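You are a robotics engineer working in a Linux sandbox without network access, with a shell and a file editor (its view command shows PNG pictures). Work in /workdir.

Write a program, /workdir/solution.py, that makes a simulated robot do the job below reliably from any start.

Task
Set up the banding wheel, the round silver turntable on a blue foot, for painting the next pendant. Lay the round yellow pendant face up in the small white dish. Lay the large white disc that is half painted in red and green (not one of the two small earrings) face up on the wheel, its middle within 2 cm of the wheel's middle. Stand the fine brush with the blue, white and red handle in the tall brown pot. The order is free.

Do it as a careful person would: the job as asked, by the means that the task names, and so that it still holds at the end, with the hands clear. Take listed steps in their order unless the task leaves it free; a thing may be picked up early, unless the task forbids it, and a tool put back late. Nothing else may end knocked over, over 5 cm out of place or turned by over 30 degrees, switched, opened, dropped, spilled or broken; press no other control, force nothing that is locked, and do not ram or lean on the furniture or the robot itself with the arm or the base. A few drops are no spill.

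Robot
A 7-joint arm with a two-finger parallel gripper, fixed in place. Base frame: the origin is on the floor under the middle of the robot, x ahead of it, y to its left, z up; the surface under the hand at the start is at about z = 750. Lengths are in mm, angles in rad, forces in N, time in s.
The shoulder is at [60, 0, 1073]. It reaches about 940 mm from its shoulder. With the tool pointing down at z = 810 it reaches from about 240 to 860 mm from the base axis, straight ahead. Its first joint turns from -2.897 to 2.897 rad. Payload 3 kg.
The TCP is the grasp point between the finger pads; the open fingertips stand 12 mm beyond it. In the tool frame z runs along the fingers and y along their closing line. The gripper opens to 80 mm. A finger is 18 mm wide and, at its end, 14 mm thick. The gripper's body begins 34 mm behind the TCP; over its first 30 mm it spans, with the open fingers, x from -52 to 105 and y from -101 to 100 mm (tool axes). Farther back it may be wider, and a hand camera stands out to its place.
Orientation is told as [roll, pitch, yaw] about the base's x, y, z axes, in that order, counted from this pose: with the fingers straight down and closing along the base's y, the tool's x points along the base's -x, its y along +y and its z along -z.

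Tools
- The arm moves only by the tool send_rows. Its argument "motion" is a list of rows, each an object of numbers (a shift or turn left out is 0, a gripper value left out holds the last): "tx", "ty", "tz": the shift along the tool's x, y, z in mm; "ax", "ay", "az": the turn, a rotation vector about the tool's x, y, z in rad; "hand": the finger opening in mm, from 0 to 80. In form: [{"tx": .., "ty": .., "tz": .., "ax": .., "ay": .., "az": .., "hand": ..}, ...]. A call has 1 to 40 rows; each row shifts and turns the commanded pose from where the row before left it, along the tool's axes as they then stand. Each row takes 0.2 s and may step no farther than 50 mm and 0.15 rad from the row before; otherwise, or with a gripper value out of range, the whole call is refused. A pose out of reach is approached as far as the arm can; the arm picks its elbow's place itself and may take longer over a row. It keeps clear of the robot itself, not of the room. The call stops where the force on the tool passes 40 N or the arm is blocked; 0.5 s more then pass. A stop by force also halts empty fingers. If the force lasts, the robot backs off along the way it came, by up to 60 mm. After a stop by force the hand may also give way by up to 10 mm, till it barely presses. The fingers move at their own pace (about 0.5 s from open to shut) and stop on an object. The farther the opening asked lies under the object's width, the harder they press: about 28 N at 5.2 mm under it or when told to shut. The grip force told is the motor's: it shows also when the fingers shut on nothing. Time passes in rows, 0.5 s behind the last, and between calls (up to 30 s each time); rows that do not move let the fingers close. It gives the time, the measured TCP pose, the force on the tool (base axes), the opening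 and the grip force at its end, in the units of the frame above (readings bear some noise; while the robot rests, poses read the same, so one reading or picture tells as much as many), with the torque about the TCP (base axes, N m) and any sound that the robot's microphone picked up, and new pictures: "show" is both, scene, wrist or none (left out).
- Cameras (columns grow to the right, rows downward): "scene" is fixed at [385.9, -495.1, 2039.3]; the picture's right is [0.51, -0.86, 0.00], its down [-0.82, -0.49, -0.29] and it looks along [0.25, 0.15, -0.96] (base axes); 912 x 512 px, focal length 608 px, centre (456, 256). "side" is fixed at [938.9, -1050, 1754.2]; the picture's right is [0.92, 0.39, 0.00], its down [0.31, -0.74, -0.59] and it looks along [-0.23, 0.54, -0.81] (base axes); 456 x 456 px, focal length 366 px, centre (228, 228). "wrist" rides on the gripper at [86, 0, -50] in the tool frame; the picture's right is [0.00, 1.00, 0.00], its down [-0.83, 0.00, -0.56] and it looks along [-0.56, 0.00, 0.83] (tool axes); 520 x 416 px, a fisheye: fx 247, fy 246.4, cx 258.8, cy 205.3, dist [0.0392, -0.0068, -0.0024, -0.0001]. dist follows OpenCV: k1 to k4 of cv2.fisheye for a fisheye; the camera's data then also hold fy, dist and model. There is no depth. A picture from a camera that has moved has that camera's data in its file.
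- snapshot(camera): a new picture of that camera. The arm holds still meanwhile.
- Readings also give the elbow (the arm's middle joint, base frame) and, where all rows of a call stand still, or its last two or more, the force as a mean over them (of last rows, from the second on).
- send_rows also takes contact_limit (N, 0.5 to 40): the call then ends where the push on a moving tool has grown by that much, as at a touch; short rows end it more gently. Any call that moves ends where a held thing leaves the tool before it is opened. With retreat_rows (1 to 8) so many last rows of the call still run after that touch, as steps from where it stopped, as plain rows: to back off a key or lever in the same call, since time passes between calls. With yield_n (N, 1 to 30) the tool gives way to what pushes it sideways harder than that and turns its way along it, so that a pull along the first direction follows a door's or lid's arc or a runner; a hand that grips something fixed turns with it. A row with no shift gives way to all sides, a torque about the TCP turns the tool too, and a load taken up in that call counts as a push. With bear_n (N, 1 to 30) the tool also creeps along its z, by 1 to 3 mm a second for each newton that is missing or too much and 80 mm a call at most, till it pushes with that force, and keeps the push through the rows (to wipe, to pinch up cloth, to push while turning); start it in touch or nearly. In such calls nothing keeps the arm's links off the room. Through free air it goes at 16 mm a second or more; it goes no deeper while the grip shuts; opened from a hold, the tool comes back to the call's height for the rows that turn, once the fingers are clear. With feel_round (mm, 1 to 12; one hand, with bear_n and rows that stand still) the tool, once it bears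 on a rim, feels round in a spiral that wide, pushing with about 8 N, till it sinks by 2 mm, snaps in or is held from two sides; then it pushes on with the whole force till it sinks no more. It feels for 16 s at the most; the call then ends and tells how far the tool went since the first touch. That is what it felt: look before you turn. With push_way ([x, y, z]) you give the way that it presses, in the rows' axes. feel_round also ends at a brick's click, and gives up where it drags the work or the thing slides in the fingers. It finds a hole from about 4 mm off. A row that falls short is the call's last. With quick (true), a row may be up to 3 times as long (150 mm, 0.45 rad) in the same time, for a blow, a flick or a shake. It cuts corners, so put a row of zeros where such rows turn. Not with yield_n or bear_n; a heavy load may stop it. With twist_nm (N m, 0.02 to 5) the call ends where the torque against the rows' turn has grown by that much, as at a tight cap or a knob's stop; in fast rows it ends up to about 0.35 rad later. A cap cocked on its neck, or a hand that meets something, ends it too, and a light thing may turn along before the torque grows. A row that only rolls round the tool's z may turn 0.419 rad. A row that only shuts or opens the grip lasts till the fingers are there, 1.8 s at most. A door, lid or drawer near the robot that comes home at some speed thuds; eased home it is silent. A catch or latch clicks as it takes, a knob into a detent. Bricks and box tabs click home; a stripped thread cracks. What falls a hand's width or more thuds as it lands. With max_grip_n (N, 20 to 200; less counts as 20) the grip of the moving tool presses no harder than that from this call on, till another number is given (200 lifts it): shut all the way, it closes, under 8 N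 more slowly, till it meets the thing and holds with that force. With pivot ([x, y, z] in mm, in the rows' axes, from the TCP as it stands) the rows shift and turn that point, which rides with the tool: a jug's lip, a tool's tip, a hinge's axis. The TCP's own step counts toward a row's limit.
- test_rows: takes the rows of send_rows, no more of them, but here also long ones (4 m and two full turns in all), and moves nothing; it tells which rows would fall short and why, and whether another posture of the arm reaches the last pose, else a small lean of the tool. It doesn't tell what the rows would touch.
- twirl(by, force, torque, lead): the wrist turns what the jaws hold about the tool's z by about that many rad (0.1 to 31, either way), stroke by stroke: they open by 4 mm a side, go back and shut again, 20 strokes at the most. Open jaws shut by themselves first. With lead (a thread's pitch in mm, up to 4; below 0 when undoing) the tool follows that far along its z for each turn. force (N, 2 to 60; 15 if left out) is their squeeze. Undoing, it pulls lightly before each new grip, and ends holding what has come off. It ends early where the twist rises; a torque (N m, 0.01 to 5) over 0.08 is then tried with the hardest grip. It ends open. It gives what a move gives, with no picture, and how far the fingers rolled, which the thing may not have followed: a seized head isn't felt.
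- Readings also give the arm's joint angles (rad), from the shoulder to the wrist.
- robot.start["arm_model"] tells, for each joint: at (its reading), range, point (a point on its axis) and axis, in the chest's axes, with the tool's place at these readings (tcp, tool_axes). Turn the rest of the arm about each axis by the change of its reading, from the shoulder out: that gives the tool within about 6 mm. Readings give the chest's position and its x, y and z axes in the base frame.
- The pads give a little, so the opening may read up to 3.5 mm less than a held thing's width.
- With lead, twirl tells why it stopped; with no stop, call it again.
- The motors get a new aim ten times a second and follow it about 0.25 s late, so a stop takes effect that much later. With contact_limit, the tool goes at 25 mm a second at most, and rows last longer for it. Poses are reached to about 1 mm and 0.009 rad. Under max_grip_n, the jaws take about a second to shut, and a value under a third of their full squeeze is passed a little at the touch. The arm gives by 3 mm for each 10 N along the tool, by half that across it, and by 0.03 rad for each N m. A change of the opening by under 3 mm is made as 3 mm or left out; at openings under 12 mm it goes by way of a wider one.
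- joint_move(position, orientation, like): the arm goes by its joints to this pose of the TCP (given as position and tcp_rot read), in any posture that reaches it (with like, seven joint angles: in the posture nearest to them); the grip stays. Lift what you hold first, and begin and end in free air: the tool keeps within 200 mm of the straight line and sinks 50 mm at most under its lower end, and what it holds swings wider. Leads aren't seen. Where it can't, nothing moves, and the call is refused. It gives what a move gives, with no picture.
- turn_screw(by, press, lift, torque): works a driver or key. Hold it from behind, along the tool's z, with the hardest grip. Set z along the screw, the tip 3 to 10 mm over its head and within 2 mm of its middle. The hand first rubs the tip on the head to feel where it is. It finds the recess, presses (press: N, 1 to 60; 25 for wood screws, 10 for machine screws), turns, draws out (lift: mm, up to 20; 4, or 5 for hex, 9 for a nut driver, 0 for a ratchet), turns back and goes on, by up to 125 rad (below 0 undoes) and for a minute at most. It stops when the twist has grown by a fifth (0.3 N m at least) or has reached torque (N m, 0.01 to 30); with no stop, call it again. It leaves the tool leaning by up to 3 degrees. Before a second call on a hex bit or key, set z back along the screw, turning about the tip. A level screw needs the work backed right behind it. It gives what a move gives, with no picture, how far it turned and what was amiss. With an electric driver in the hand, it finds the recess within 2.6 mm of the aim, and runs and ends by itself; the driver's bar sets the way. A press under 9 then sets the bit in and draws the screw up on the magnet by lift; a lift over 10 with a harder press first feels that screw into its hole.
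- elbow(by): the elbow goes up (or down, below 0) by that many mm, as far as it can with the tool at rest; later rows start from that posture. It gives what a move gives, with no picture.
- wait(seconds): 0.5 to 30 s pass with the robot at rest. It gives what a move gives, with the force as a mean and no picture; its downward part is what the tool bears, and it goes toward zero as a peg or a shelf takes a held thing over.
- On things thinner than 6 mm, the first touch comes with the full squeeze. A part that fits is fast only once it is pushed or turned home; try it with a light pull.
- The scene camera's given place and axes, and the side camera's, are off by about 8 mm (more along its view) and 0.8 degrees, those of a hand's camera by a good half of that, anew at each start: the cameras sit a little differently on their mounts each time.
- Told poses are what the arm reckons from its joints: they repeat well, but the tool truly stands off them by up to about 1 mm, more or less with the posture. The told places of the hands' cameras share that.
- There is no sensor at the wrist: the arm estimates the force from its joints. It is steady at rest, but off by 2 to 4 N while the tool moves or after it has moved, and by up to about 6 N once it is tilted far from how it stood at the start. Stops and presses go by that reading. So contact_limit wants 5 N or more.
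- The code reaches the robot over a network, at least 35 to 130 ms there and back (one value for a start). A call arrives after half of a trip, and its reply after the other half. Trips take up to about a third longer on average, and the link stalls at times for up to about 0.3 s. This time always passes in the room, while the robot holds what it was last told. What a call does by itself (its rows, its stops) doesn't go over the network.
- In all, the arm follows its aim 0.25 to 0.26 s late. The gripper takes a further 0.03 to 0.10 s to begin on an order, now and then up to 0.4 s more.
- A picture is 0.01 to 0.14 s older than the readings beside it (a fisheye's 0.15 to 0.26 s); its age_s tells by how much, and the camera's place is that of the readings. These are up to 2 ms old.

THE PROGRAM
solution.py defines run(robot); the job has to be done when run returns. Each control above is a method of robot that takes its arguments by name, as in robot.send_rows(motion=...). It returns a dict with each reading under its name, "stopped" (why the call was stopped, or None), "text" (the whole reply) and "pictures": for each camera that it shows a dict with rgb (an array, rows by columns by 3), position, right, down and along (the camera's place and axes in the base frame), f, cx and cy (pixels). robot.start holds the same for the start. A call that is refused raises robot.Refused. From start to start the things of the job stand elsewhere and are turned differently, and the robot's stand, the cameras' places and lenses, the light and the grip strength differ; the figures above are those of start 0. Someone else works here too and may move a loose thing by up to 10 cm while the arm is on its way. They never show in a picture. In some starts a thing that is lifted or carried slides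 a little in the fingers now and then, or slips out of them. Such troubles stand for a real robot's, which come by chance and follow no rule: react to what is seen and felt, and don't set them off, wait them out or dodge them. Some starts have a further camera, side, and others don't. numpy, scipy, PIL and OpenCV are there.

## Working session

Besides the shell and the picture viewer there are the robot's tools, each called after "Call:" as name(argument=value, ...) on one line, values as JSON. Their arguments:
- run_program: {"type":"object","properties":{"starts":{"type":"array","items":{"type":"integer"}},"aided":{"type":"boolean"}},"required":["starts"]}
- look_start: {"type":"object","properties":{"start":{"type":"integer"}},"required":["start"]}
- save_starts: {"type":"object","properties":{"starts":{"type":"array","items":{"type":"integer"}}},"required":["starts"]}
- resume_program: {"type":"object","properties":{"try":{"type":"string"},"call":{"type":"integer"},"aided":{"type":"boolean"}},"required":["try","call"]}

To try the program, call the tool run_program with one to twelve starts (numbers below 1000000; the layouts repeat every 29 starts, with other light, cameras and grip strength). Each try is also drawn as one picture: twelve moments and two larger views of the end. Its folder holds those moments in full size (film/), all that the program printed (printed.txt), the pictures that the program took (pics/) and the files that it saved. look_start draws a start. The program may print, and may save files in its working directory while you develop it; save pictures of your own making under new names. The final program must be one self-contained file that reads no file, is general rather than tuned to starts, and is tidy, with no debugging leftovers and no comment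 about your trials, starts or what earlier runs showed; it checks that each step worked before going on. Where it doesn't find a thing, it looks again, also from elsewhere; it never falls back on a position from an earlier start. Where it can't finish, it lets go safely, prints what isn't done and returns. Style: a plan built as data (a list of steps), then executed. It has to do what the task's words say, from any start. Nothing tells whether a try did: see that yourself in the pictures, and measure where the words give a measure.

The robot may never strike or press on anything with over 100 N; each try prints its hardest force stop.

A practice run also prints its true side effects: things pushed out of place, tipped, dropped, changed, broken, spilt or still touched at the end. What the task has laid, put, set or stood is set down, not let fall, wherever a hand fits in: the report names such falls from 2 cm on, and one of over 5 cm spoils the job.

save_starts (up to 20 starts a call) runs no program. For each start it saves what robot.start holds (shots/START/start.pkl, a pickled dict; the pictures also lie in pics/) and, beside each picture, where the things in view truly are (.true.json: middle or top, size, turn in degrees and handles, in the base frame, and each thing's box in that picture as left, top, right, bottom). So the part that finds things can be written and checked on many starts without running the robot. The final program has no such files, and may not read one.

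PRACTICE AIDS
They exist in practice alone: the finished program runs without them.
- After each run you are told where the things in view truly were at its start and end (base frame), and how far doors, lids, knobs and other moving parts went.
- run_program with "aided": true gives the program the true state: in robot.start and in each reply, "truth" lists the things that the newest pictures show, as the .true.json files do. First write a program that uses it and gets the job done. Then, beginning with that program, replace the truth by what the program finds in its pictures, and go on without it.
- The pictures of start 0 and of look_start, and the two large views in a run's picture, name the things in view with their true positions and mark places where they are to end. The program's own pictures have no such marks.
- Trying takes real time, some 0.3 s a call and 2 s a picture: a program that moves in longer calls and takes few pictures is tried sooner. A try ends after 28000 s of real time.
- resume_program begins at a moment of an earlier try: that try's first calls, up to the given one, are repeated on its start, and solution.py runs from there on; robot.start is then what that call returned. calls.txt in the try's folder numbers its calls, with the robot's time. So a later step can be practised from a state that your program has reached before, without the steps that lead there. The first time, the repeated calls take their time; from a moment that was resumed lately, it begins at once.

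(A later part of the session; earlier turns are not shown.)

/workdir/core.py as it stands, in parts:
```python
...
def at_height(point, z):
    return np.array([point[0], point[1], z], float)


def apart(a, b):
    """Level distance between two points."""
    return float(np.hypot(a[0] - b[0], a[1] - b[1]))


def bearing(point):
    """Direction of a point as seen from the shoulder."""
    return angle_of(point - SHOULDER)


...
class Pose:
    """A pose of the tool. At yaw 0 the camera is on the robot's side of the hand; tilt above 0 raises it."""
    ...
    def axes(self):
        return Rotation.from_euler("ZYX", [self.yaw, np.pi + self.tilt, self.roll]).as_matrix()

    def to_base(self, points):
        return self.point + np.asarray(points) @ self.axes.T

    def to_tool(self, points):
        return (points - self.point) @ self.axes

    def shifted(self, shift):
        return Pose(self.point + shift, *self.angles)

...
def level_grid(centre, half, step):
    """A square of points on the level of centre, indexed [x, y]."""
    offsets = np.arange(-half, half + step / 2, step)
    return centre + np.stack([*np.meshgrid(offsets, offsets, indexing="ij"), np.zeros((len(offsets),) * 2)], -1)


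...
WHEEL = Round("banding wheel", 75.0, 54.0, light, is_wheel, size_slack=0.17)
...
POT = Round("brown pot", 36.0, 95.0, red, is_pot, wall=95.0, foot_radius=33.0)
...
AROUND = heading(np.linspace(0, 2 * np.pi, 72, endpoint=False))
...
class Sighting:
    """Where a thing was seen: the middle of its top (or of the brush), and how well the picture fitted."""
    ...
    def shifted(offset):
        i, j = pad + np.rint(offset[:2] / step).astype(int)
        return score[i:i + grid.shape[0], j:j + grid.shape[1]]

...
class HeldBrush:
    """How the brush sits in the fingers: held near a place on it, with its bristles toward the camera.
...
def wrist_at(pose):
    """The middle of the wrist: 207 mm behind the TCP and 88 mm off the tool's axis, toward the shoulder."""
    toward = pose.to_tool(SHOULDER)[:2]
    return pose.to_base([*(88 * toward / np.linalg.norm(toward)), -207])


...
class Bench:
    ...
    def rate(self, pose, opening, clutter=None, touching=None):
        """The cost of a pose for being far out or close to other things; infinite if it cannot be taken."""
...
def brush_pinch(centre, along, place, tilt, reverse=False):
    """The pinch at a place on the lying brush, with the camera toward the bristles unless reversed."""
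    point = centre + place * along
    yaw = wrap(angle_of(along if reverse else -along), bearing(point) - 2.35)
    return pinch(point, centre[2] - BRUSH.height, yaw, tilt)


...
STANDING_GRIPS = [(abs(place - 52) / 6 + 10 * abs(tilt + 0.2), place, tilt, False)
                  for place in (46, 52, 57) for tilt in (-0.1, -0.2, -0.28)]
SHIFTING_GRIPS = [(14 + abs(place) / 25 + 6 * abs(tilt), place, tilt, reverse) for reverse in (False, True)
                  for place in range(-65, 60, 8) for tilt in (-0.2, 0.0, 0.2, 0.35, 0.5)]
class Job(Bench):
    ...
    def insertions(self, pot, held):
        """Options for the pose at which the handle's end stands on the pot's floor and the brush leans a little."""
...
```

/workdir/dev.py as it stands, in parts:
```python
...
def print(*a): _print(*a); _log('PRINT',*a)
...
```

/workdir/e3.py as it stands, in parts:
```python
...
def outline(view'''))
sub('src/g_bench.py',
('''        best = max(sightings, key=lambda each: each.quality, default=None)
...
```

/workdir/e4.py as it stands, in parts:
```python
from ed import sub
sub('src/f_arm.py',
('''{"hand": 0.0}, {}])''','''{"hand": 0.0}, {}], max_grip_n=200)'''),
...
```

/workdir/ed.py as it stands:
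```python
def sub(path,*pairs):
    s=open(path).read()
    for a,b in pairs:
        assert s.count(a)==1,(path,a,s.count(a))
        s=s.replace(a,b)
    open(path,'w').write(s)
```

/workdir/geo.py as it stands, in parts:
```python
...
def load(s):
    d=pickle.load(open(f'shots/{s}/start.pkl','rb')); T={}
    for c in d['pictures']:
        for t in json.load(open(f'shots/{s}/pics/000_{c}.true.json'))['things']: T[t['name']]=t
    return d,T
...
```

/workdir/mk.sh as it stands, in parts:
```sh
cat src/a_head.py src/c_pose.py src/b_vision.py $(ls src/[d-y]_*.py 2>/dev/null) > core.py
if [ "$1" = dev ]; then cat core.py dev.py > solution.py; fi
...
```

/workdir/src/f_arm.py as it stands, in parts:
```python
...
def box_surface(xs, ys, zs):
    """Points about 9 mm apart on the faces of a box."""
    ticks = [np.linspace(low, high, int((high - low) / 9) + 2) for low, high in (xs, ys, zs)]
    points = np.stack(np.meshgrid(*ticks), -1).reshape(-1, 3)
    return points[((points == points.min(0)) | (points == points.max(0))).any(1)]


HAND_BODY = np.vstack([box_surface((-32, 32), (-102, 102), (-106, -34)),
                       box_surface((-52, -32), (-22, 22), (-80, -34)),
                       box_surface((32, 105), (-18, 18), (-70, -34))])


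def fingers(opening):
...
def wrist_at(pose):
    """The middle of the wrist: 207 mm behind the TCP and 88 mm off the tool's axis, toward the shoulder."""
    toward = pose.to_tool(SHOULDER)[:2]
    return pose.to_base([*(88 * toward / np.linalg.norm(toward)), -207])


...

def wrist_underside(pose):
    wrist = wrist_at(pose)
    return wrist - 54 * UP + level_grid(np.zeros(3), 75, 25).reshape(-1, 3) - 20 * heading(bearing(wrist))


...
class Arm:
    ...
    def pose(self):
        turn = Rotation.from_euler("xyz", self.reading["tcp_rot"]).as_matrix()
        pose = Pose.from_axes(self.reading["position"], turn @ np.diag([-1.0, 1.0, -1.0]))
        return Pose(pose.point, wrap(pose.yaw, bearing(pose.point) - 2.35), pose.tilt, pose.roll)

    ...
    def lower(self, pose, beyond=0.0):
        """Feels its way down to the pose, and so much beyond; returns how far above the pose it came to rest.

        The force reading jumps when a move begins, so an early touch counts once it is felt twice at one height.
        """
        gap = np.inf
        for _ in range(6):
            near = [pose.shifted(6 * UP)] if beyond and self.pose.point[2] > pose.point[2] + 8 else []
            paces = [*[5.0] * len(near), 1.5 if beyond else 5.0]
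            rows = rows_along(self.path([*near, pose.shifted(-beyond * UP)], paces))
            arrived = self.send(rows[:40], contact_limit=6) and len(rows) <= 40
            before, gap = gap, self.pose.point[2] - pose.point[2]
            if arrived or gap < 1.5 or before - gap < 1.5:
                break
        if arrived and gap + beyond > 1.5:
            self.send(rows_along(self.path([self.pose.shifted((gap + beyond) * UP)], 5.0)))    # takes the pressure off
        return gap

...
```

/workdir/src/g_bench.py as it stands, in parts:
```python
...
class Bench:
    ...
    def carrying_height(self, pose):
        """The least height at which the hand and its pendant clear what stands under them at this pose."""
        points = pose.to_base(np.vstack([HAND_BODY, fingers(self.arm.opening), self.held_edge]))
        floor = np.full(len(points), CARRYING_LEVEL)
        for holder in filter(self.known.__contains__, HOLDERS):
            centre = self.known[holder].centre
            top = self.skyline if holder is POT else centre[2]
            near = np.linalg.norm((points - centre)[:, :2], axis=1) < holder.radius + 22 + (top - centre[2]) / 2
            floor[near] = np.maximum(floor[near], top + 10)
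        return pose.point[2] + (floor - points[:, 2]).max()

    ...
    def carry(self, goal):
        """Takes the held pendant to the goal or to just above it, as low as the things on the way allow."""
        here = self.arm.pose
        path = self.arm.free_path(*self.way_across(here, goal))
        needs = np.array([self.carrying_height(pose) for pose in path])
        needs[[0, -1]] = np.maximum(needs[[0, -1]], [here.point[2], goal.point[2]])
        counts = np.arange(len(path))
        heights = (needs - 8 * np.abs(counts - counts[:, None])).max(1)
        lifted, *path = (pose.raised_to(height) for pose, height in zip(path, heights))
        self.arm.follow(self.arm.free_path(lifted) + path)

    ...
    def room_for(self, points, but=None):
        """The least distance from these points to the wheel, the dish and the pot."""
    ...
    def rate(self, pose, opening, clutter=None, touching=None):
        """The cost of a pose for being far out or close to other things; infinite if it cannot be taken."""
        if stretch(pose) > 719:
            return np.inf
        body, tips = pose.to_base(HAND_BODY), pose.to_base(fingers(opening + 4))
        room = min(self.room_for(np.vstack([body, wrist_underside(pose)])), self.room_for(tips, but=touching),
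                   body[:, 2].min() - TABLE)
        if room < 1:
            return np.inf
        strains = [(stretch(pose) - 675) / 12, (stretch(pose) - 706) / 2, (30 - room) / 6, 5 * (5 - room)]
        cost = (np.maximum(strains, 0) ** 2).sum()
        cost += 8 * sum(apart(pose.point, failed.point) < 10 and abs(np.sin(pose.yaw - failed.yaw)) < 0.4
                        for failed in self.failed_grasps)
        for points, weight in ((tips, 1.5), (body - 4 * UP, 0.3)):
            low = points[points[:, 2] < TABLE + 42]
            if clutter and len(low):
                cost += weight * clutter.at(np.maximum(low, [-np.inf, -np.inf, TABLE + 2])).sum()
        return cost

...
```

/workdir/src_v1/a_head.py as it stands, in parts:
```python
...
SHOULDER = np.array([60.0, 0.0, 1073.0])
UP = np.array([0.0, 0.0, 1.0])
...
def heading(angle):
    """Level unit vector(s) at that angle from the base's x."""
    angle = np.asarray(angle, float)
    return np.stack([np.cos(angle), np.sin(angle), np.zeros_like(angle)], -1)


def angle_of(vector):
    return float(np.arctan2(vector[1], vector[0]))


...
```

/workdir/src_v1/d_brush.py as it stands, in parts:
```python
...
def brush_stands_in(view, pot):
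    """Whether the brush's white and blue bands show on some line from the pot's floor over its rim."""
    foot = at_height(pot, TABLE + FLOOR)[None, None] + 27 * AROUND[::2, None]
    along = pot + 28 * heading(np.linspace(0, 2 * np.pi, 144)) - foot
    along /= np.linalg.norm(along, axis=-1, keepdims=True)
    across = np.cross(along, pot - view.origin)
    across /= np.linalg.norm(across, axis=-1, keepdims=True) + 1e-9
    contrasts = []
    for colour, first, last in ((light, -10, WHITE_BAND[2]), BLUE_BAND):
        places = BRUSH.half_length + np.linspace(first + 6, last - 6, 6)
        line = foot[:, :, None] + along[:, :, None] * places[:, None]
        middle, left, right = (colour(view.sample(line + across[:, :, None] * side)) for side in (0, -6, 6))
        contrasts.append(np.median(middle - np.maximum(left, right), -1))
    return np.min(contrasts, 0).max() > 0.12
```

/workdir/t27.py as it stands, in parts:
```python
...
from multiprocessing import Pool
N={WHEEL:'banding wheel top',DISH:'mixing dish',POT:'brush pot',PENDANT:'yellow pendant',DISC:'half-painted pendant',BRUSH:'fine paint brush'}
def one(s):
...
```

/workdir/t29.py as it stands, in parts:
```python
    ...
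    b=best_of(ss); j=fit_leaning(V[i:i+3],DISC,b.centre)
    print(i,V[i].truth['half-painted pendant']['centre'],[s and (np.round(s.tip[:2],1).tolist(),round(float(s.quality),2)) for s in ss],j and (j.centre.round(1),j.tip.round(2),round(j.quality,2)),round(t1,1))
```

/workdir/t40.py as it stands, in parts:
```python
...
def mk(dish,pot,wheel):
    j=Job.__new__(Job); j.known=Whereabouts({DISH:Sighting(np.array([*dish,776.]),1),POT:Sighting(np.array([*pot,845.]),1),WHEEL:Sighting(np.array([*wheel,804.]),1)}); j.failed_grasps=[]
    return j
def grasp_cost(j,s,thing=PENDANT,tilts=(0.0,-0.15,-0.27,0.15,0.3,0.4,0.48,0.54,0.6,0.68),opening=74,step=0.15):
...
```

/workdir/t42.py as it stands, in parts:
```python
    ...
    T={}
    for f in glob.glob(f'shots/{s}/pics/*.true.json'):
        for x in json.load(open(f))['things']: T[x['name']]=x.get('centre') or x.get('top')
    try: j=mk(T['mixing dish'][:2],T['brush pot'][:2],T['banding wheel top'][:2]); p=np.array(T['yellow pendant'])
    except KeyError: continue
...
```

View /workdir/runs/058_start160/film.png

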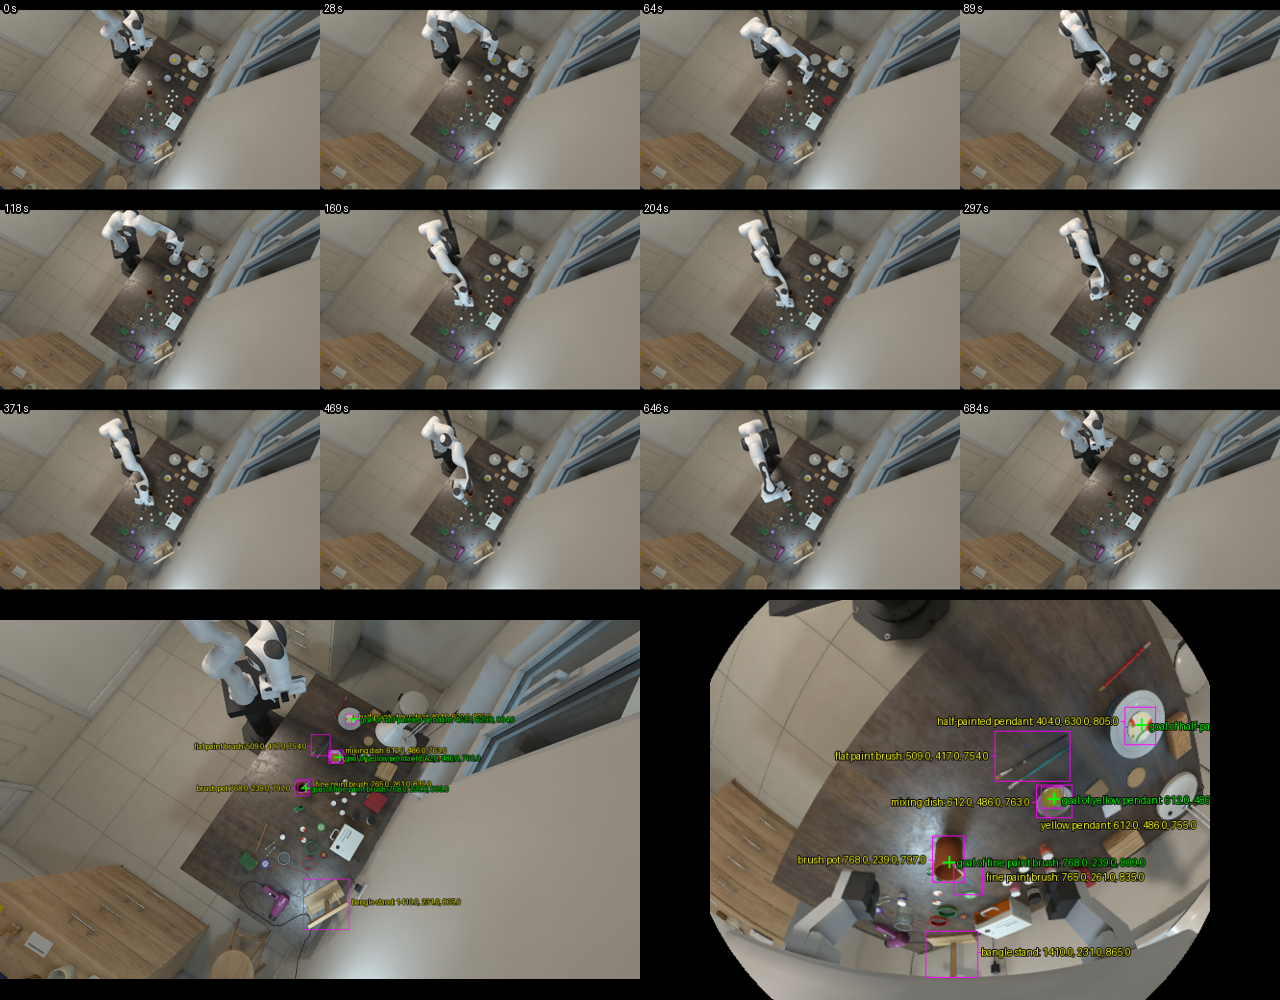

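```bash
cd /workdir; ls runs/058_start160 | head; sed -n 60,64p runs/058_start160/calls.txt | cut -c1-300; python3 - <<'EOF'
import pickle,numpy as np
from core import *
s=pickle.load(open('shots/15/start.pkl','rb')); print(s['arm_model']); print(s['joint angles'])
for pt,t in (((908.9,148.1,772.7),(151,29)),((890.7,152.8,774.5),(151,29)),((837,170,762),(149,0))):
    pt=np.array(pt); p=Pose(pt,bearing(pt)+np.radians(t[0]),np.radians(t[1])); w=wrist_at(p); print(w.round(),apart(w,(751,233)),apart(w,(768,239)))
EOF
grep -n "spot brown" runs/058_start160/log.txt | head; grep -n "forearm" runs/*/log.txt | cut -c1-140 | head -20
```

```text
calls.txt
film
film.png
log.txt
pics
printed.txt
solution.py
views.pkl
60 116.8 s send_rows
61 117.8 s snapshot
62 117.9 s snapshot
63 121.7 s send_rows
64 121.8 s snapshot
{'at': [0.47717, -0.30526, 0.01082, 2.42164, 0.00384, 1.02329, 0.48642], 'range': [[-2.86234, 2.86234], [-1.72788, 1.72788], [-2.86234, 2.86234], [0.10472, 3.03687], [-2.86234, 2.86234], [-0.57596, 3.12414], [-3.64774, 2.07694]], 'point': [[60.0, 0.0, 0.0], [60.0, 0.0, 0.0], [-24.4, -43.6, 301.4], [45.1, -6.7, 326.2], [373.1, 166.8, 197.4], [373.1, 166.8, 197.4], [451.1, 207.9, 90.6]], 'axis': [[0.0, 0.0, 1.0], [-0.4593, 0.8883, 0.0], [-0.267, -0.138, 0.9538], [-0.4684, 0.8835, -0.0032], [0.756, 0.3989, -0.519], [-0.4667, 0.8844, 0.0001], [0.0015, 0.0009, -1.0]], 'slides': [False, False, False, False, False, False, False], 'tcp': [451.3, 208.0, -9.4], 'tool_axes': [[-1.0, 0.0009, -0.0015], [0.0009, 1.0, 0.0009], [0.0015, 0.0009, -1.0]]}
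[0.476, -0.305, 0.01, 2.423, 0.003, 1.023, 0.487]
[739. 148. 921.] 85.76416880338128 95.35242872117502
[721. 151. 923.] 87.20160272706273 99.60812384309475
[751. 151. 969.] 81.80863176619941 89.43274590177003
15: spot brown pot (array([749.5, 232.9, 845. ]), 0.77, '', '')
372: spot brown pot (array([765.7, 236.7, 845. ]), 0.4, '', '')
375: spot brown pot (array([765.7, 236.7, 845. ]), 0.4, '', '')
389: spot brown pot (array([767.1, 238.3, 845. ]), 0.82, '', '')
401: spot brown pot (array([767.2, 238.1, 845. ]), 0.81, '', '')
runs/058_start160/log.txt:272:  t 448.1 13 guard [910.9 150.  775.9] [151.  30.] w 17.4 0.1 F [-1.4, -0.5, 0.3] stopped in row 13: the arm w
runs/058_start160/log.txt:296:  t 494.6 14 guard [910.7 149.6 775.3] [151.  29.] w 17.2 0.0 F [-1.7, -0.3, -0.5] stopped in row 14: the arm 
runs/058_start160/log.txt:297:  t 497.5 9 guard [911.  150.2 775.4] [151.  29.] w 17.2 0.2 F [-1.3, -0.2, 0.3] stopped in row 9: the arm was
```

```bash
cd /workdir; grep -n "passed its limit" runs/*/log.txt | cut -c1-200 | head -20; ls runs/*/log.txt | wc -l; grep -n "blocked" runs/0[3-5]*/log.txt | cut -c1-200 | head; sed -n 143,175p runs/058_start155/log.txt | cut -c1-170
```

```text
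runs/022_start13/log.txt:27:  t 38.7 3  [264.3 655.5 816.2] [35.  0.] w 65.6 0.1 F [-1.7, 1.9, 0.9] stopped in row 1: the force on the tool passed its limit at  
runs/028_start22/log.txt:141:  t 200.2 13 guard [ 478.8 -215.7  763.3] [51. -9.] w 80.0 0.0 F [-1.2, 0.7, 1.1] stopped in row 13: the force on the tool passed its limit at  q3 -0.215
runs/038_start125/log.txt:48:  t 73.0 13 guard [470.  -31.7 762.5] [35.  0.] w 74.0 0.1 F [-0.1, -1.3, -0.8] stopped in row 13: the force on the tool passed its limit at  q3 -0.155
runs/043_start145/log.txt:97:  t 148.5 13 guard [516.8 148.9 765.6] [172.  28.] w 79.9 0.0 F [0.5, -0.5, 1.1] stopped in row 12: the force on the tool passed its limit at  q3 0.361
runs/058_start151/log.txt:106:  t 159.9 13 guard [506.7 113.8 762.5] [0. 0.] w 79.8 0.1 F [-2.0, -0.5, -1.5] stopped in row 12: the force on the tool passed its limit at  q3 -0.056
153
runs/058_start160/log.txt:272:  t 448.1 13 guard [910.9 150.  775.9] [151.  30.] w 17.4 0.1 F [-1.4, -0.5, 0.3] stopped in row 13: the arm was blocked (forearm on something  q3 -0.461
runs/058_start160/log.txt:296:  t 494.6 14 guard [910.7 149.6 775.3] [151.  29.] w 17.2 0.0 F [-1.7, -0.3, -0.5] stopped in row 14: the arm was blocked (forearm on something  q3 -0.527
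runs/058_start160/log.txt:297:  t 497.5 9 guard [911.  150.2 775.4] [151.  29.] w 17.2 0.2 F [-1.3, -0.2, 0.3] stopped in row 9: the arm was blocked (forearm on something   q3 -0.517
  t 229.9 24  [362.5 544.  894.8] [80.  0.] w 79.9 0.1 F [-0.6, -0.1, -2.0]   q3 0.361
LOOK 29
 spot half-painted disc (array([371.7, 560.3, 757.7]), 0.85, '', array([0.14, 0.03, 0.  ]))
PRINT Again (lay the half-painted disc on the wheel): the hand cannot get at the half-painted disc
  t 237.0 14  [362.5 544.  895.1] [0. 0.] w 79.9 0.1 F [-0.1, -1.1, -0.6]   q3 0.145
LOOK 30
 spot half-painted disc (array([371.6, 560.7, 756.3]), 0.79, '', array([ 0.08, -0.06,  0.  ]))
 spot half-painted disc (array([371.5, 560.6, 756.8]), 0.79, '', array([ 0.11, -0.03,  0.  ]))
  t 244.9 13  [362.4 544.1 894.6] [-75.  -0.] w 79.9 0.0 F [0.9, -0.9, 0.1]   q3 -0.099
LOOK 31
 spot half-painted disc None
  t 253.0 24  [362.1 544.5 894.7] [80.  0.] w 79.9 0.0 F [1.9, -1.6, -0.2]   q3 0.36
LOOK 32
 spot half-painted disc (array([371.8, 560.3, 758.6]), 0.82, '', array([0.16, 0.  , 0.  ]))
PRINT Again (lay the half-painted disc on the wheel): the hand cannot get at the half-painted disc
  t 260.1 14  [363.2 543.3 895. ] [ 0. -0.] w 79.9 0.1 F [0.5, -0.4, 1.0]   q3 0.143
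LOOK 33
 spot half-painted disc (array([371.7, 560.7, 756.3]), 0.75, '', array([ 0.08, -0.06,  0.  ]))
 spot half-painted disc (array([371.7, 560.7, 756.3]), 0.76, '', array([ 0.08, -0.06,  0.  ]))
  t 268.3 13  [361.3 544.4 894.6] [-75.   0.] w 79.9 0.2 F [-0.1, -0.2, -0.7]   q3 -0.096
LOOK 34
 spot half-painted disc None
  t 276.5 24  [361.4 543.9 894.3] [80.  0.] w 79.9 0.0 F [-1.0, -0.9, -0.5]   q3 0.356
LOOK 35
 spot half-painted disc (array([371.6, 561. , 757.1]), 0.83, '', array([0.11, 0.06, 0.  ]))
PRINT Again (lay the half-painted disc on the wheel): the hand cannot get at the half-painted disc
  t 283.4 14  [363.2 544.8 894.7] [0. 0.] w 79.9 0.1 F [-0.5, -0.7, -1.4]   q3 0.14
LOOK 36
 spot half-painted disc (array([372.5, 561.7, 753. ]), 0.63, '', '')
 spot half-painted disc (array([372.5, 561.6, 753. ]), 0.65, '', '')
  t 291.1 13  [362.3 543.1 894.8] [-75.   0.] w 79.9 0.0 F [0.0, -2.0, 0.3]   q3 -0.099
LOOK 37
 spot half-painted disc None
```

```bash
cd /workdir; cp -r src src_v2; cat > e1.py <<'EOF'
from ed import sub
sub('src/f_arm.py',
('''def wrist_underside(pose):
    wrist = wrist_at(pose)
    return wrist - 54 * UP + level_grid(np.zeros(3), 75, 25).reshape(-1, 3) - 20 * heading(bearing(wrist))
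''','''def wrist_housing(pose):
    """Points on the wrist's housing, a drum that stands out farther to the left, and on the forearm behind it."""
    wrist, down = wrist_at(pose), pose.axes[:, 2]
    outward, left = unit(wrist - SHOULDER), unit(np.cross(wrist - SHOULDER, down))
    drum = wrist + WRIST_DRUM @ np.array([down, np.cross(left, down), left])
    return np.vstack([drum, drum - 50 * outward + 10 * UP])
'''),
('''                       box_surface((32, 105), (-18, 18), (-70, -34))])
''','''                       box_surface((32, 105), (-18, 18), (-70, -34))])
WRIST_DRUM = (56 * AROUND[::6, None] + np.linspace(-60, 130, 9)[:, None] * UP).reshape(-1, 3)
'''),
('''            paces = [*[5.0] * len(near), 1.5 if beyond else 5.0]''','''            paces = [*[5.0] * len(near), 1.2 if beyond else 5.0]'''))
sub('src/a_head.py',
('''def angle_of(vector):''','''def unit(vectors):
    return vectors / (np.linalg.norm(vectors, axis=-1, keepdims=True) + 1e-9)


def angle_of(vector):'''))
sub('src/d_brush.py',
('''    along = pot + 28 * heading(np.linspace(0, 2 * np.pi, 144)) - foot
    along /= np.linalg.norm(along, axis=-1, keepdims=True)
    across = np.cross(along, pot - view.origin)
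    across /= np.linalg.norm(across, axis=-1, keepdims=True) + 1e-9
''','''    along = unit(pot + 28 * heading(np.linspace(0, 2 * np.pi, 144)) - foot)
    across = unit(np.cross(along, pot - view.origin))
'''))
sub('src/f_arm.py',
('''    toward = pose.to_tool(SHOULDER)[:2]
    return pose.to_base([*(88 * toward / np.linalg.norm(toward)), -207])
''','''    return pose.to_base([*(88 * unit(pose.to_tool(SHOULDER)[:2])), -207])
'''))
sub('src/g_bench.py',
('wrist_underside(pose)','wrist_housing(pose)'),
('''        cost += 8 * sum(apart(pose.point, failed.point) < 10 and abs(np.sin(pose.yaw - failed.yaw)) < 0.4
                        for failed in self.failed_grasps)''','''        cost += 15 * sum(apart(pose.point, failed.point) < 20 and abs(np.sin(pose.yaw - failed.yaw)) < 0.4
                         for failed in self.failed_grasps)'''),
('holder.radius + 22 + (top','holder.radius + 15 + (top'),
('(needs - 8 * np.abs','(needs - 10 * np.abs'))
EOF
python3 e1.py; sh mk.sh dev; cat > t43.py <<'EOF'
from t40 import *
j=mk((612,486),(751,233),(403,629))
for pt,t in (((908.9,148.1,772.7),(151,29)),((908,147,771),(152,29)),((890.7,152.8,774.5),(151,29)),((837,170,762),(149,0))):
    pt=np.array(pt); p=Pose(pt,bearing(pt)+np.radians(t[0]),np.radians(t[1])); print(j.room_for(wrist_housing(p)), j.room_for(p.to_base(HAND_BODY)))
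EOF
python3 t43.py
```

```text
0.0 56.95593257263427
0.0 56.351528254463574
0.0 38.31796816645118
68.0 14.667675025953407
```

```bash
cd /workdir; cat > t43.py <<'EOF'
from t40 import *
import json,glob
j=mk((612,486),(751,233),(403,629))
for pt,t in (((908.9,148.1,772.7),(151,29)),((890.7,152.8,774.5),(151,29))):
    pt=np.array(pt); p=Pose(pt,bearing(pt)+np.radians(t[0]),np.radians(t[1])); print([round(j.room_for(wrist_housing(p.shifted(UP*h)))) for h in range(0,30,4)])
def old(pose):
    wrist = wrist_at(pose)
    return wrist - 54 * UP + level_grid(np.zeros(3), 75, 25).reshape(-1, 3) - 20 * heading(bearing(wrist))
new=C.wrist_housing
for s in range(29):
    T={}
    for f in glob.glob(f'shots/{s}/pics/*.true.json'):
        for x in json.load(open(f))['things']: T[x['name']]=x
    P=lambda n: np.array(T[n].get('centre') or T[n].get('top'))
    try: j=mk(P('mixing dish')[:2],P('brush pot')[:2],P('banding wheel top')[:2]); b=P('fine paint brush'); d=P('half-painted pendant')
    except KeyError: print(s,'missing'); continue
    out=[]
    for f in (old,new):
        C.wrist_housing=f
        al=heading(np.radians(T['fine paint brush']['yaw']))
        bc=min((round(c+j.rate(brush_pinch(at_height(b,752.5),al,*g),17,None,WHEEL)) if j.rate(brush_pinch(at_height(b,752.5),al,*g),17,None,WHEEL)<1e9 else 999,*g) for c,*g in STANDING_GRIPS+SHIFTING_GRIPS)
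        ins=min(j.insertions(j.known[POT].centre,HeldBrush(52,0.2)),key=lambda o:o[0])
        out.append((bc,grasp_cost(j,Sighting(at_height(d,753),1,tip=np.zeros(3)),opening=80),round(ins[0]),round(ins[1].yaw-bearing(ins[1].point),1)))
    if str(out[0])!=str(out[1]): print(s,str(out).replace('np.float64',''))
EOF
python3 t43.py
```

```text
[0, 0, 0, 0, 3, 7, 11, 15]
[0, 0, 4, 8, 12, 16, 18, 21]
15 [((20, 23, 0.35, True), (0, (-1.4), 0.0), 2, (-1.7)), ((24, 23, 0.35, True), (0, (-1.4), 0.0), 2, (-1.7))]
17 [((0, 52, -0.2, False), (26, (3.3), 0.68), 2, (-1.7)), ((0, 52, -0.2, False), (18, (3.3), 0.6), 2, (-1.7))]
19 [((16, -1, 0.35, True), (0, (-1.8), 0.0), 2, (-1.7)), ((16, 7, 0.2, True), (0, (-1.8), 0.0), 2, (-1.7))]
```

Call:
run_program(starts=[160,163,164,165,166,167,168,169,170,171,172,173], aided=true)

```text
start 160: the program ran to its end; ended at 346 s after 148 calls; force stops 0; side effects: none; picture: runs/059_start160/film.png
truly, at the start (base frame, mm): yellow pendant middle [416.0, 615.0, 805.0], turned 76.0 degrees; mixing dish middle [612.0, 486.0, 763.0], turned -164.0 degrees; half-painted pendant middle [619.0, 256.0, 751.0], turned -74.0 degrees; banding wheel top top [403.0, 629.0, 804.0], turned -45.0 degrees; fine paint brush middle [888.0, 153.0, 753.0], turned 162.0 degrees; brush pot middle [751.0, 233.0, 797.0], turned -36.0 degrees; bangle stand middle [1410.0, 231.0, 865.0], turned -74.0 degrees; flat paint brush middle [509.0, 417.0, 754.0], turned -53.0 degrees
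truly, at the end (base frame, mm): yellow pendant middle [612.0, 486.0, 755.0], turned 75.0 degrees; mixing dish middle [612.0, 485.0, 763.0], turned -164.0 degrees; half-painted pendant middle [404.0, 630.0, 805.0], turned -68.0 degrees; banding wheel top top [403.0, 629.0, 804.0], turned -44.0 degrees; fine paint brush middle [979.0, 121.0, 753.0], turned 162.0 degrees; brush pot middle [751.0, 233.0, 797.0], turned -36.0 degrees; bangle stand middle [1410.0, 231.0, 865.0], turned -74.0 degrees; flat paint brush middle [509.0, 417.0, 754.0], turned -53.0 degrees; resin brush middle [532.0, 441.0, 753.0], turned -49.0 degrees
truly, parts that move: banding wheel turns from 0 (shut) to 360 (open) degrees: -0 at the start, -2.9 to 1 on the way, 1 at the end
Again (stand the fine brush in the pot): the fine brush does not show where it was
Again (stand the fine brush in the pot): the hand cannot get at the brush
Again (stand the fine brush in the pot): the hand cannot get at the brush
Again (stand the fine brush in the pot): the hand cannot get at the brush
Again (stand the fine brush in the pot): the hand cannot get at the brush
Again (stand the fine brush in the pot): the hand cannot get at the brush
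Again (stand the fine brush in the pot): the hand cannot get at the brush
Again (stand the fine brush in the pot): the hand cannot get at the brush
Again (stand the fine brush in the pot): the hand cannot get at the brush
Again (stand the fine brush in the pot): the hand cannot get at the brush
Again (stand the fine brush in the pot): the hand cannot get at the brush
Again (stand the fine brush in the pot): the hand cannot get at the brush
Not done: stand the fine brush in the pot

start 163: the program ran to its end; ended at 213 s after 93 calls; force stops 0; side effects: none; picture: runs/059_start163/film.png
truly, at the start (base frame, mm): yellow pendant middle [368.0, 632.0, 805.0], turned -117.0 degrees; mixing dish middle [690.0, 453.0, 763.0], turned -143.0 degrees; half-painted pendant middle [623.0, 274.0, 751.0], turned 6.0 degrees; banding wheel top top [403.0, 629.0, 804.0], turned -45.0 degrees; fine paint brush middle [888.0, 153.0, 753.0], turned 162.0 degrees; brush pot middle [753.0, 315.0, 797.0], turned -30.0 degrees; bangle stand middle [1352.0, 235.0, 865.0], turned -45.0 degrees
truly, at the end (base frame, mm): yellow pendant middle [693.0, 456.0, 755.0], turned -106.0 degrees; mixing dish middle [693.0, 456.0, 763.0], turned -143.0 degrees; half-painted pendant middle [405.0, 632.0, 805.0], turned 1.0 degrees; banding wheel top top [403.0, 629.0, 804.0], turned -43.0 degrees; fine paint brush middle [747.0, 336.0, 835.0], turned 109.0 degrees; brush pot middle [753.0, 315.0, 797.0], turned -30.0 degrees; bangle stand middle [1352.0, 235.0, 865.0], turned -45.0 degrees
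truly, parts that move: banding wheel turns from 0 (shut) to 360 (open) degrees: -0 at the start, -0 to 2.3 on the way, 2.3 at the end
Again (lay the yellow pendant in the dish): the yellow pendant does not show where it was
Again (lay the half-painted disc on the wheel): the half-painted disc left the fingers

start 164: the program ran to its end; ended at 268 s after 117 calls; force stops 0; side effects: none; picture: runs/059_start164/film.png
truly, at the start (base frame, mm): yellow pendant middle [382.0, 561.0, 805.0], turned -89.0 degrees; mixing dish middle [490.0, 511.0, 763.0], turned -136.0 degrees; half-painted pendant middle [643.0, 394.0, 751.0], turned -30.0 degrees; banding wheel top top [367.0, 594.0, 804.0], turned -45.0 degrees; fine paint brush middle [853.0, 118.0, 753.0], turned 162.0 degrees; brush pot middle [671.0, 157.0, 797.0], turned 38.0 degrees; bangle stand middle [1317.0, 200.0, 865.0], turned -45.0 degrees; pencil middle [254.0, 566.0, 754.0], turned -41.0 degrees; banding wheel middle [367.0, 594.0, 798.0], turned to -0.0 degrees (shut 0.0, open 360.0); banding wheel base middle [367.0, 594.0, 768.0], turned -45.0 degrees
truly, at the end (base frame, mm): yellow pendant middle [490.0, 511.0, 755.0], turned 32.0 degrees; mixing dish middle [490.0, 511.0, 763.0], turned -137.0 degrees; half-painted pendant middle [367.0, 595.0, 805.0], turned -27.0 degrees; banding wheel top top [367.0, 594.0, 804.0], turned -41.0 degrees; fine paint brush middle [672.0, 179.0, 835.0], turned 95.0 degrees; brush pot middle [671.0, 157.0, 797.0], turned 38.0 degrees; bangle stand middle [1317.0, 200.0, 865.0], turned -45.0 degrees; pencil middle [254.0, 566.0, 754.0], turned -41.0 degrees; banding wheel middle [367.0, 594.0, 798.0], turned to 3.5 degrees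 (shut 0.0, open 360.0); banding wheel base middle [367.0, 594.0, 768.0], turned -45.0 degrees
truly, parts that move: banding wheel turns from 0 (shut) to 360 (open) degrees: -0 at the start, -0 to 3.5 on the way, 3.5 at the end
Again (stand the fine brush in the pot): the fine brush does not show where it was

start 165: the program ran to its end; ended at 200 s after 86 calls; force stops 0; side effects: none; picture: runs/059_start165/film.png
truly, at the start (base frame, mm): yellow pendant middle [321.0, 592.0, 805.0], turned 119.0 degrees; mixing dish middle [627.0, 417.0, 763.0], turned 117.0 degrees; half-painted pendant middle [674.0, 244.0, 751.0], turned 32.0 degrees; banding wheel top top [332.0, 629.0, 804.0], turned -45.0 degrees; fine paint brush middle [817.0, 153.0, 753.0], turned 162.0 degrees; brush pot middle [744.0, 338.0, 797.0], turned -174.0 degrees; bangle stand middle [1326.0, 251.0, 865.0], turned -48.0 degrees; flat paint brush middle [438.0, 417.0, 754.0], turned -53.0 degrees; resin brush middle [462.0, 441.0, 753.0], turned -49.0 degrees
truly, at the end (base frame, mm): yellow pendant middle [627.0, 417.0, 755.0], turned 65.0 degrees; mixing dish middle [627.0, 417.0, 763.0], turned 117.0 degrees; half-painted pendant middle [331.0, 630.0, 805.0], turned 34.0 degrees; banding wheel top top [332.0, 630.0, 804.0], turned -40.0 degrees; fine paint brush middle [736.0, 359.0, 835.0], turned 105.0 degrees; brush pot middle [744.0, 338.0, 797.0], turned -174.0 degrees; bangle stand middle [1326.0, 251.0, 865.0], turned -48.0 degrees; flat paint brush middle [438.0, 417.0, 754.0], turned -53.0 degrees; resin brush middle [462.0, 441.0, 753.0], turned -49.0 degrees
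truly, parts that move: banding wheel turns from 0 (shut) to 360 (open) degrees: -0 at the start, -0.4 to 4.9 on the way, 4.9 at the end

start 166: the program ran to its end; ended at 199 s after 86 calls; force stops 0; side effects: none; picture: runs/059_start166/film.png
truly, at the start (base frame, mm): yellow pendant middle [359.0, 650.0, 805.0], turned 171.0 degrees; mixing dish middle [667.0, 407.0, 763.0], turned -28.0 degrees; half-painted pendant middle [634.0, 180.0, 751.0], turned -158.0 degrees; banding wheel top top [332.0, 629.0, 804.0], turned -45.0 degrees; fine paint brush middle [818.0, 153.0, 753.0], turned 162.0 degrees; brush pot middle [738.0, 322.0, 797.0], turned -128.0 degrees; bangle stand middle [1326.0, 243.0, 865.0], turned -38.0 degrees; banding wheel middle [332.0, 629.0, 798.0], turned to 0.0 degrees (shut 0.0, open 360.0); pencil middle [219.0, 601.0, 754.0], turned -41.0 degrees; banding wheel base middle [332.0, 629.0, 768.0], turned -45.0 degrees
truly, at the end (base frame, mm): yellow pendant middle [667.0, 407.0, 755.0], turned -1.0 degrees; mixing dish middle [667.0, 406.0, 763.0], turned -28.0 degrees; half-painted pendant middle [332.0, 631.0, 805.0], turned -155.0 degrees; banding wheel top top [332.0, 629.0, 804.0], turned -50.0 degrees; fine paint brush middle [734.0, 345.0, 835.0], turned 110.0 degrees; brush pot middle [738.0, 322.0, 797.0], turned -128.0 degrees; bangle stand middle [1326.0, 243.0, 865.0], turned -38.0 degrees; banding wheel middle [332.0, 629.0, 798.0], turned to -4.8 degrees (shut 0.0, open 360.0); pencil middle [219.0, 601.0, 754.0], turned -41.0 degrees; banding wheel base middle [332.0, 629.0, 768.0], turned -45.0 degrees
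truly, parts that move: banding wheel turns from 0 (shut) to 360 (open) degrees: 0 at the start, -4.8 to 0.1 on the way, -4.8 at the end

start 167: the program ran to its end; ended at 202 s after 86 calls; force stops 0; side effects: none; picture: runs/059_start167/film.png
truly, at the start (base frame, mm): yellow pendant middle [662.0, 225.0, 805.0], turned 81.0 degrees; mixing dish middle [557.0, -180.0, 763.0], turned -134.0 degrees; half-painted pendant middle [522.0, -442.0, 751.0], turned -158.0 degrees; banding wheel top top [630.0, 210.0, 804.0], turned -90.0 degrees; fine paint brush middle [636.0, -470.0, 753.0], turned 117.0 degrees; brush pot middle [711.0, -210.0, 797.0], turned 5.0 degrees; bangle stand middle [1023.0, -740.0, 865.0], turned -90.0 degrees
truly, at the end (base frame, mm): yellow pendant middle [557.0, -180.0, 755.0], turned 83.0 degrees; mixing dish middle [557.0, -180.0, 763.0], turned -134.0 degrees; half-painted pendant middle [629.0, 211.0, 805.0], turned -154.0 degrees; banding wheel top top [630.0, 210.0, 804.0], turned -89.0 degrees; fine paint brush middle [723.0, -191.0, 835.0], turned 66.0 degrees; brush pot middle [711.0, -210.0, 797.0], turned 5.0 degrees; bangle stand middle [1023.0, -740.0, 865.0], turned -90.0 degrees
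truly, parts that move: banding wheel turns from 0 (shut) to 360 (open) degrees: 0 at the start, -0.3 to 0.7 on the way, 0.6 at the end

start 168: the program ran to its end; ended at 248 s after 110 calls; force stops 1, the hardest at 40 N; side effects: none; picture: runs/059_start168/film.png
truly, at the start (base frame, mm): yellow pendant middle [596.0, 186.0, 805.0], turned 81.0 degrees; mixing dish middle [715.0, -220.0, 763.0], turned 72.0 degrees; half-painted pendant middle [514.0, -529.0, 751.0], turned 153.0 degrees; banding wheel top top [630.0, 210.0, 804.0], turned -90.0 degrees; fine paint brush middle [636.0, -470.0, 753.0], turned 117.0 degrees; brush pot middle [589.0, -219.0, 797.0], turned 40.0 degrees; bangle stand middle [1030.0, -773.0, 865.0], turned 95.0 degrees; flat paint brush middle [555.0, -15.0, 754.0], turned -98.0 degrees; resin brush middle [588.0, -15.0, 753.0], turned -94.0 degrees; banding wheel middle [630.0, 210.0, 798.0], turned to -0.0 degrees (shut 0.0, open 360.0); pencil middle [530.0, 270.0, 754.0], turned -86.0 degrees; banding wheel base middle [630.0, 210.0, 768.0], turned -90.0 degrees
truly, at the end (base frame, mm): yellow pendant middle [715.0, -220.0, 755.0], turned 107.0 degrees; mixing dish middle [715.0, -220.0, 763.0], turned 72.0 degrees; half-painted pendant middle [630.0, 211.0, 805.0], turned 153.0 degrees; banding wheel top top [634.0, 212.0, 804.0], turned -84.0 degrees; fine paint brush middle [598.0, -199.0, 834.0], turned 63.0 degrees; brush pot middle [589.0, -219.0, 797.0], turned 40.0 degrees; bangle stand middle [1030.0, -773.0, 865.0], turned 95.0 degrees; flat paint brush middle [555.0, -15.0, 754.0], turned -98.0 degrees; resin brush middle [588.0, -15.0, 753.0], turned -94.0 degrees; banding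 wheel middle [634.0, 212.0, 798.0], turned to 6.3 degrees (shut 0.0, open 360.0); pencil middle [530.0, 270.0, 754.0], turned -86.0 degrees; banding wheel base middle [634.0, 212.0, 768.0], turned -90.0 degrees
truly, parts that move: banding wheel turns from 0 (shut) to 360 (open) degrees: -0 at the start, -0 to 6.6 on the way, 6.3 at the end
Again (stand the fine brush in the pot): the fine brush left the fingers

start 169: the program ran to its end; ended at 249 s after 108 calls; force stops 0; side effects: none; picture: runs/059_start169/film.png
truly, at the start (base frame, mm): yellow pendant middle [406.0, 661.0, 805.0], turned 117.0 degrees; mixing dish middle [681.0, 490.0, 763.0], turned 41.0 degrees; half-painted pendant middle [742.0, 228.0, 751.0], turned -56.0 degrees; banding wheel top top [403.0, 629.0, 804.0], turned -45.0 degrees; fine paint brush middle [888.0, 153.0, 753.0], turned 162.0 degrees; brush pot middle [750.0, 377.0, 797.0], turned -14.0 degrees; bangle stand middle [1402.0, 214.0, 865.0], turned -57.0 degrees; flat paint brush middle [509.0, 417.0, 754.0], turned -53.0 degrees
truly, at the end (base frame, mm): yellow pendant middle [680.0, 491.0, 755.0], turned 34.0 degrees; mixing dish middle [680.0, 490.0, 763.0], turned 41.0 degrees; half-painted pendant middle [402.0, 630.0, 805.0], turned -57.0 degrees; banding wheel top top [403.0, 630.0, 804.0], turned -38.0 degrees; fine paint brush middle [740.0, 398.0, 835.0], turned 105.0 degrees; brush pot middle [750.0, 377.0, 797.0], turned -14.0 degrees; bangle stand middle [1402.0, 214.0, 865.0], turned -57.0 degrees; flat paint brush middle [509.0, 417.0, 754.0], turned -53.0 degrees
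truly, parts that move: banding wheel turns from 0 (shut) to 360 (open) degrees: 0 at the start, 0 to 8.1 on the way, 6.6 at the end
Again (stand the fine brush in the pot): the fine brush left the fingers

start 170: the program ran to its end; ended at 201 s after 86 calls; force stops 0; side effects: none; picture: runs/059_start170/film.png
truly, at the start (base frame, mm): yellow pendant middle [309.0, 665.0, 805.0], turned -132.0 degrees; mixing dish middle [614.0, 428.0, 763.0], turned 49.0 degrees; half-painted pendant middle [585.0, 287.0, 751.0], turned 5.0 degrees; banding wheel top top [332.0, 629.0, 804.0], turned -45.0 degrees; fine paint brush middle [817.0, 153.0, 753.0], turned 162.0 degrees; brush pot middle [723.0, 321.0, 797.0], turned -128.0 degrees; bangle stand middle [1282.0, 236.0, 865.0], turned -45.0 degrees; flat paint brush middle [438.0, 417.0, 754.0], turned -53.0 degrees; resin brush middle [462.0, 441.0, 753.0], turned -49.0 degrees; banding wheel middle [332.0, 629.0, 798.0], turned to 0.0 degrees (shut 0.0, open 360.0); banding wheel base middle [332.0, 629.0, 768.0], turned -45.0 degrees; pencil middle [219.0, 601.0, 754.0], turned -41.0 degrees
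truly, at the end (base frame, mm): yellow pendant middle [615.0, 429.0, 755.0], turned -76.0 degrees; mixing dish middle [616.0, 428.0, 763.0], turned 49.0 degrees; half-painted pendant middle [333.0, 629.0, 805.0], turned 9.0 degrees; banding wheel top top [332.0, 629.0, 804.0], turned -43.0 degrees; fine paint brush middle [718.0, 342.0, 835.0], turned 109.0 degrees; brush pot middle [723.0, 321.0, 797.0], turned -128.0 degrees; bangle stand middle [1282.0, 236.0, 865.0], turned -45.0 degrees; flat paint brush middle [438.0, 417.0, 754.0], turned -53.0 degrees; resin brush middle [462.0, 441.0, 753.0], turned -49.0 degrees; banding wheel middle [332.0, 629.0, 798.0], turned to 1.6 degrees (shut 0.0, open 360.0); banding wheel base middle [332.0, 629.0, 768.0], turned -45.0 degrees; pencil middle [219.0, 601.0, 754.0], turned -41.0 degrees
truly, parts that move: banding wheel turns from 0 (shut) to 360 (open) degrees: 0 at the start, -1.3 to 2.3 on the way, 1.6 at the end

start 171: the program ran to its end; ended at 363 s after 158 calls; force stops 0; side effects: none; picture: runs/059_start171/film.png
truly, at the start (base frame, mm): yellow pendant middle [747.0, 199.0, 805.0], turned -67.0 degrees; mixing dish middle [786.0, -191.0, 763.0], turned 168.0 degrees; half-painted pendant middle [710.0, -314.0, 751.0], turned 59.0 degrees; banding wheel top top [730.0, 210.0, 804.0], turned -90.0 degrees; fine paint brush middle [736.0, -470.0, 753.0], turned 117.0 degrees; brush pot middle [822.0, -329.0, 797.0], turned 131.0 degrees; bangle stand middle [1122.0, -740.0, 865.0], turned -90.0 degrees; flat paint brush middle [655.0, -15.0, 754.0], turned -98.0 degrees; resin brush middle [688.0, -15.0, 753.0], turned -94.0 degrees
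truly, at the end (base frame, mm): yellow pendant middle [838.0, -115.0, 755.0], turned -94.0 degrees; mixing dish middle [839.0, -116.0, 763.0], turned 166.0 degrees; half-painted pendant middle [729.0, 210.0, 805.0], turned 64.0 degrees; banding wheel top top [730.0, 210.0, 804.0], turned -91.0 degrees; fine paint brush middle [828.0, -350.0, 834.0], turned -75.0 degrees; brush pot middle [822.0, -329.0, 797.0], turned 131.0 degrees; bangle stand middle [1122.0, -740.0, 865.0], turned -90.0 degrees; flat paint brush middle [655.0, -15.0, 754.0], turned -98.0 degrees; resin brush middle [688.0, -15.0, 753.0], turned -94.0 degrees
truly, parts that move: banding wheel turns from 0 (shut) to 360 (open) degrees: 0 at the start, -1.3 to 1.7 on the way, -1.3 at the end
Again (lay the yellow pendant in the dish): the yellow pendant left the fingers
Again (lay the yellow pendant in the dish): the yellow pendant left the fingers
Again (lay the yellow pendant in the dish): the yellow pendant left the fingers

start 172: the program ran to its end; ended at 335 s after 142 calls; force stops 0; side effects: none; picture: runs/059_start172/film.png
truly, at the start (base frame, mm): yellow pendant middle [360.0, 652.0, 805.0], turned 16.0 degrees; mixing dish middle [580.0, 455.0, 763.0], turned -137.0 degrees; half-painted pendant middle [755.0, 293.0, 751.0], turned -105.0 degrees; banding wheel top top [332.0, 629.0, 804.0], turned -45.0 degrees; fine paint brush middle [817.0, 153.0, 753.0], turned 162.0 degrees; brush pot middle [612.0, 182.0, 797.0], turned 63.0 degrees; bangle stand middle [1239.0, 281.0, 865.0], turned -44.0 degrees
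truly, at the end (base frame, mm): yellow pendant middle [581.0, 455.0, 755.0], turned 3.0 degrees; mixing dish middle [580.0, 455.0, 763.0], turned -137.0 degrees; half-painted pendant middle [333.0, 630.0, 805.0], turned -104.0 degrees; banding wheel top top [332.0, 629.0, 804.0], turned -46.0 degrees; fine paint brush middle [601.0, 202.0, 835.0], turned 107.0 degrees; brush pot middle [612.0, 182.0, 797.0], turned 63.0 degrees; bangle stand middle [1239.0, 281.0, 865.0], turned -44.0 degrees
truly, parts that move: banding wheel turns from 0 (shut) to 360 (open) degrees: 0 at the start, -0.9 to 0.3 on the way, -0.9 at the end
Again (lay the yellow pendant in the dish): the yellow pendant left the fingers
Again (lay the yellow pendant in the dish): the yellow pendant left the fingers
Again (stand the fine brush in the pot): the fine brush does not show where it was

start 173: the program ran to its end; ended at 252 s after 115 calls; force stops 0; side effects: none; picture: runs/059_start173/film.png
truly, at the start (base frame, mm): yellow pendant middle [595.0, 262.0, 805.0], turned 167.0 degrees; mixing dish middle [709.0, -46.0, 763.0], turned -107.0 degrees; half-painted pendant middle [552.0, -219.0, 751.0], turned 111.0 degrees; banding wheel top top [630.0, 260.0, 804.0], turned -90.0 degrees; fine paint brush middle [636.0, -420.0, 753.0], turned 117.0 degrees; brush pot middle [566.0, -108.0, 797.0], turned -179.0 degrees; bangle stand middle [1055.0, -709.0, 865.0], turned -99.0 degrees; flat paint brush middle [555.0, 35.0, 754.0], turned -98.0 degrees; banding wheel middle [630.0, 260.0, 798.0], turned to -0.0 degrees (shut 0.0, open 360.0); resin brush middle [588.0, 35.0, 753.0], turned -94.0 degrees; pencil middle [530.0, 320.0, 754.0], turned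 -86.0 degrees
truly, at the end (base frame, mm): yellow pendant middle [804.0, -14.0, 755.0], turned 156.0 degrees; mixing dish middle [804.0, -14.0, 763.0], turned -111.0 degrees; half-painted pendant middle [630.0, 260.0, 805.0], turned 108.0 degrees; banding wheel top top [630.0, 260.0, 804.0], turned -85.0 degrees; fine paint brush middle [632.0, -416.0, 753.0], turned 117.0 degrees; brush pot middle [566.0, -108.0, 797.0], turned -179.0 degrees; bangle stand middle [1055.0, -709.0, 865.0], turned -99.0 degrees; flat paint brush middle [555.0, 35.0, 754.0], turned -98.0 degrees; banding wheel middle [630.0, 260.0, 798.0], turned to 4.8 degrees (shut 0.0, open 360.0); resin brush middle [588.0, 35.0, 753.0], turned -94.0 degrees; pencil middle [530.0, 320.0, 754.0], turned -86.0 degrees
truly, parts that move: banding wheel turns from 0 (shut) to 360 (open) degrees: -0 at the start, -0.9 to 4.8 on the way, 4.8 at the end
Again (lay the yellow pendant in the dish): the yellow pendant left the fingers
Again (stand the fine brush in the pot): the fine brush left the fingers
```

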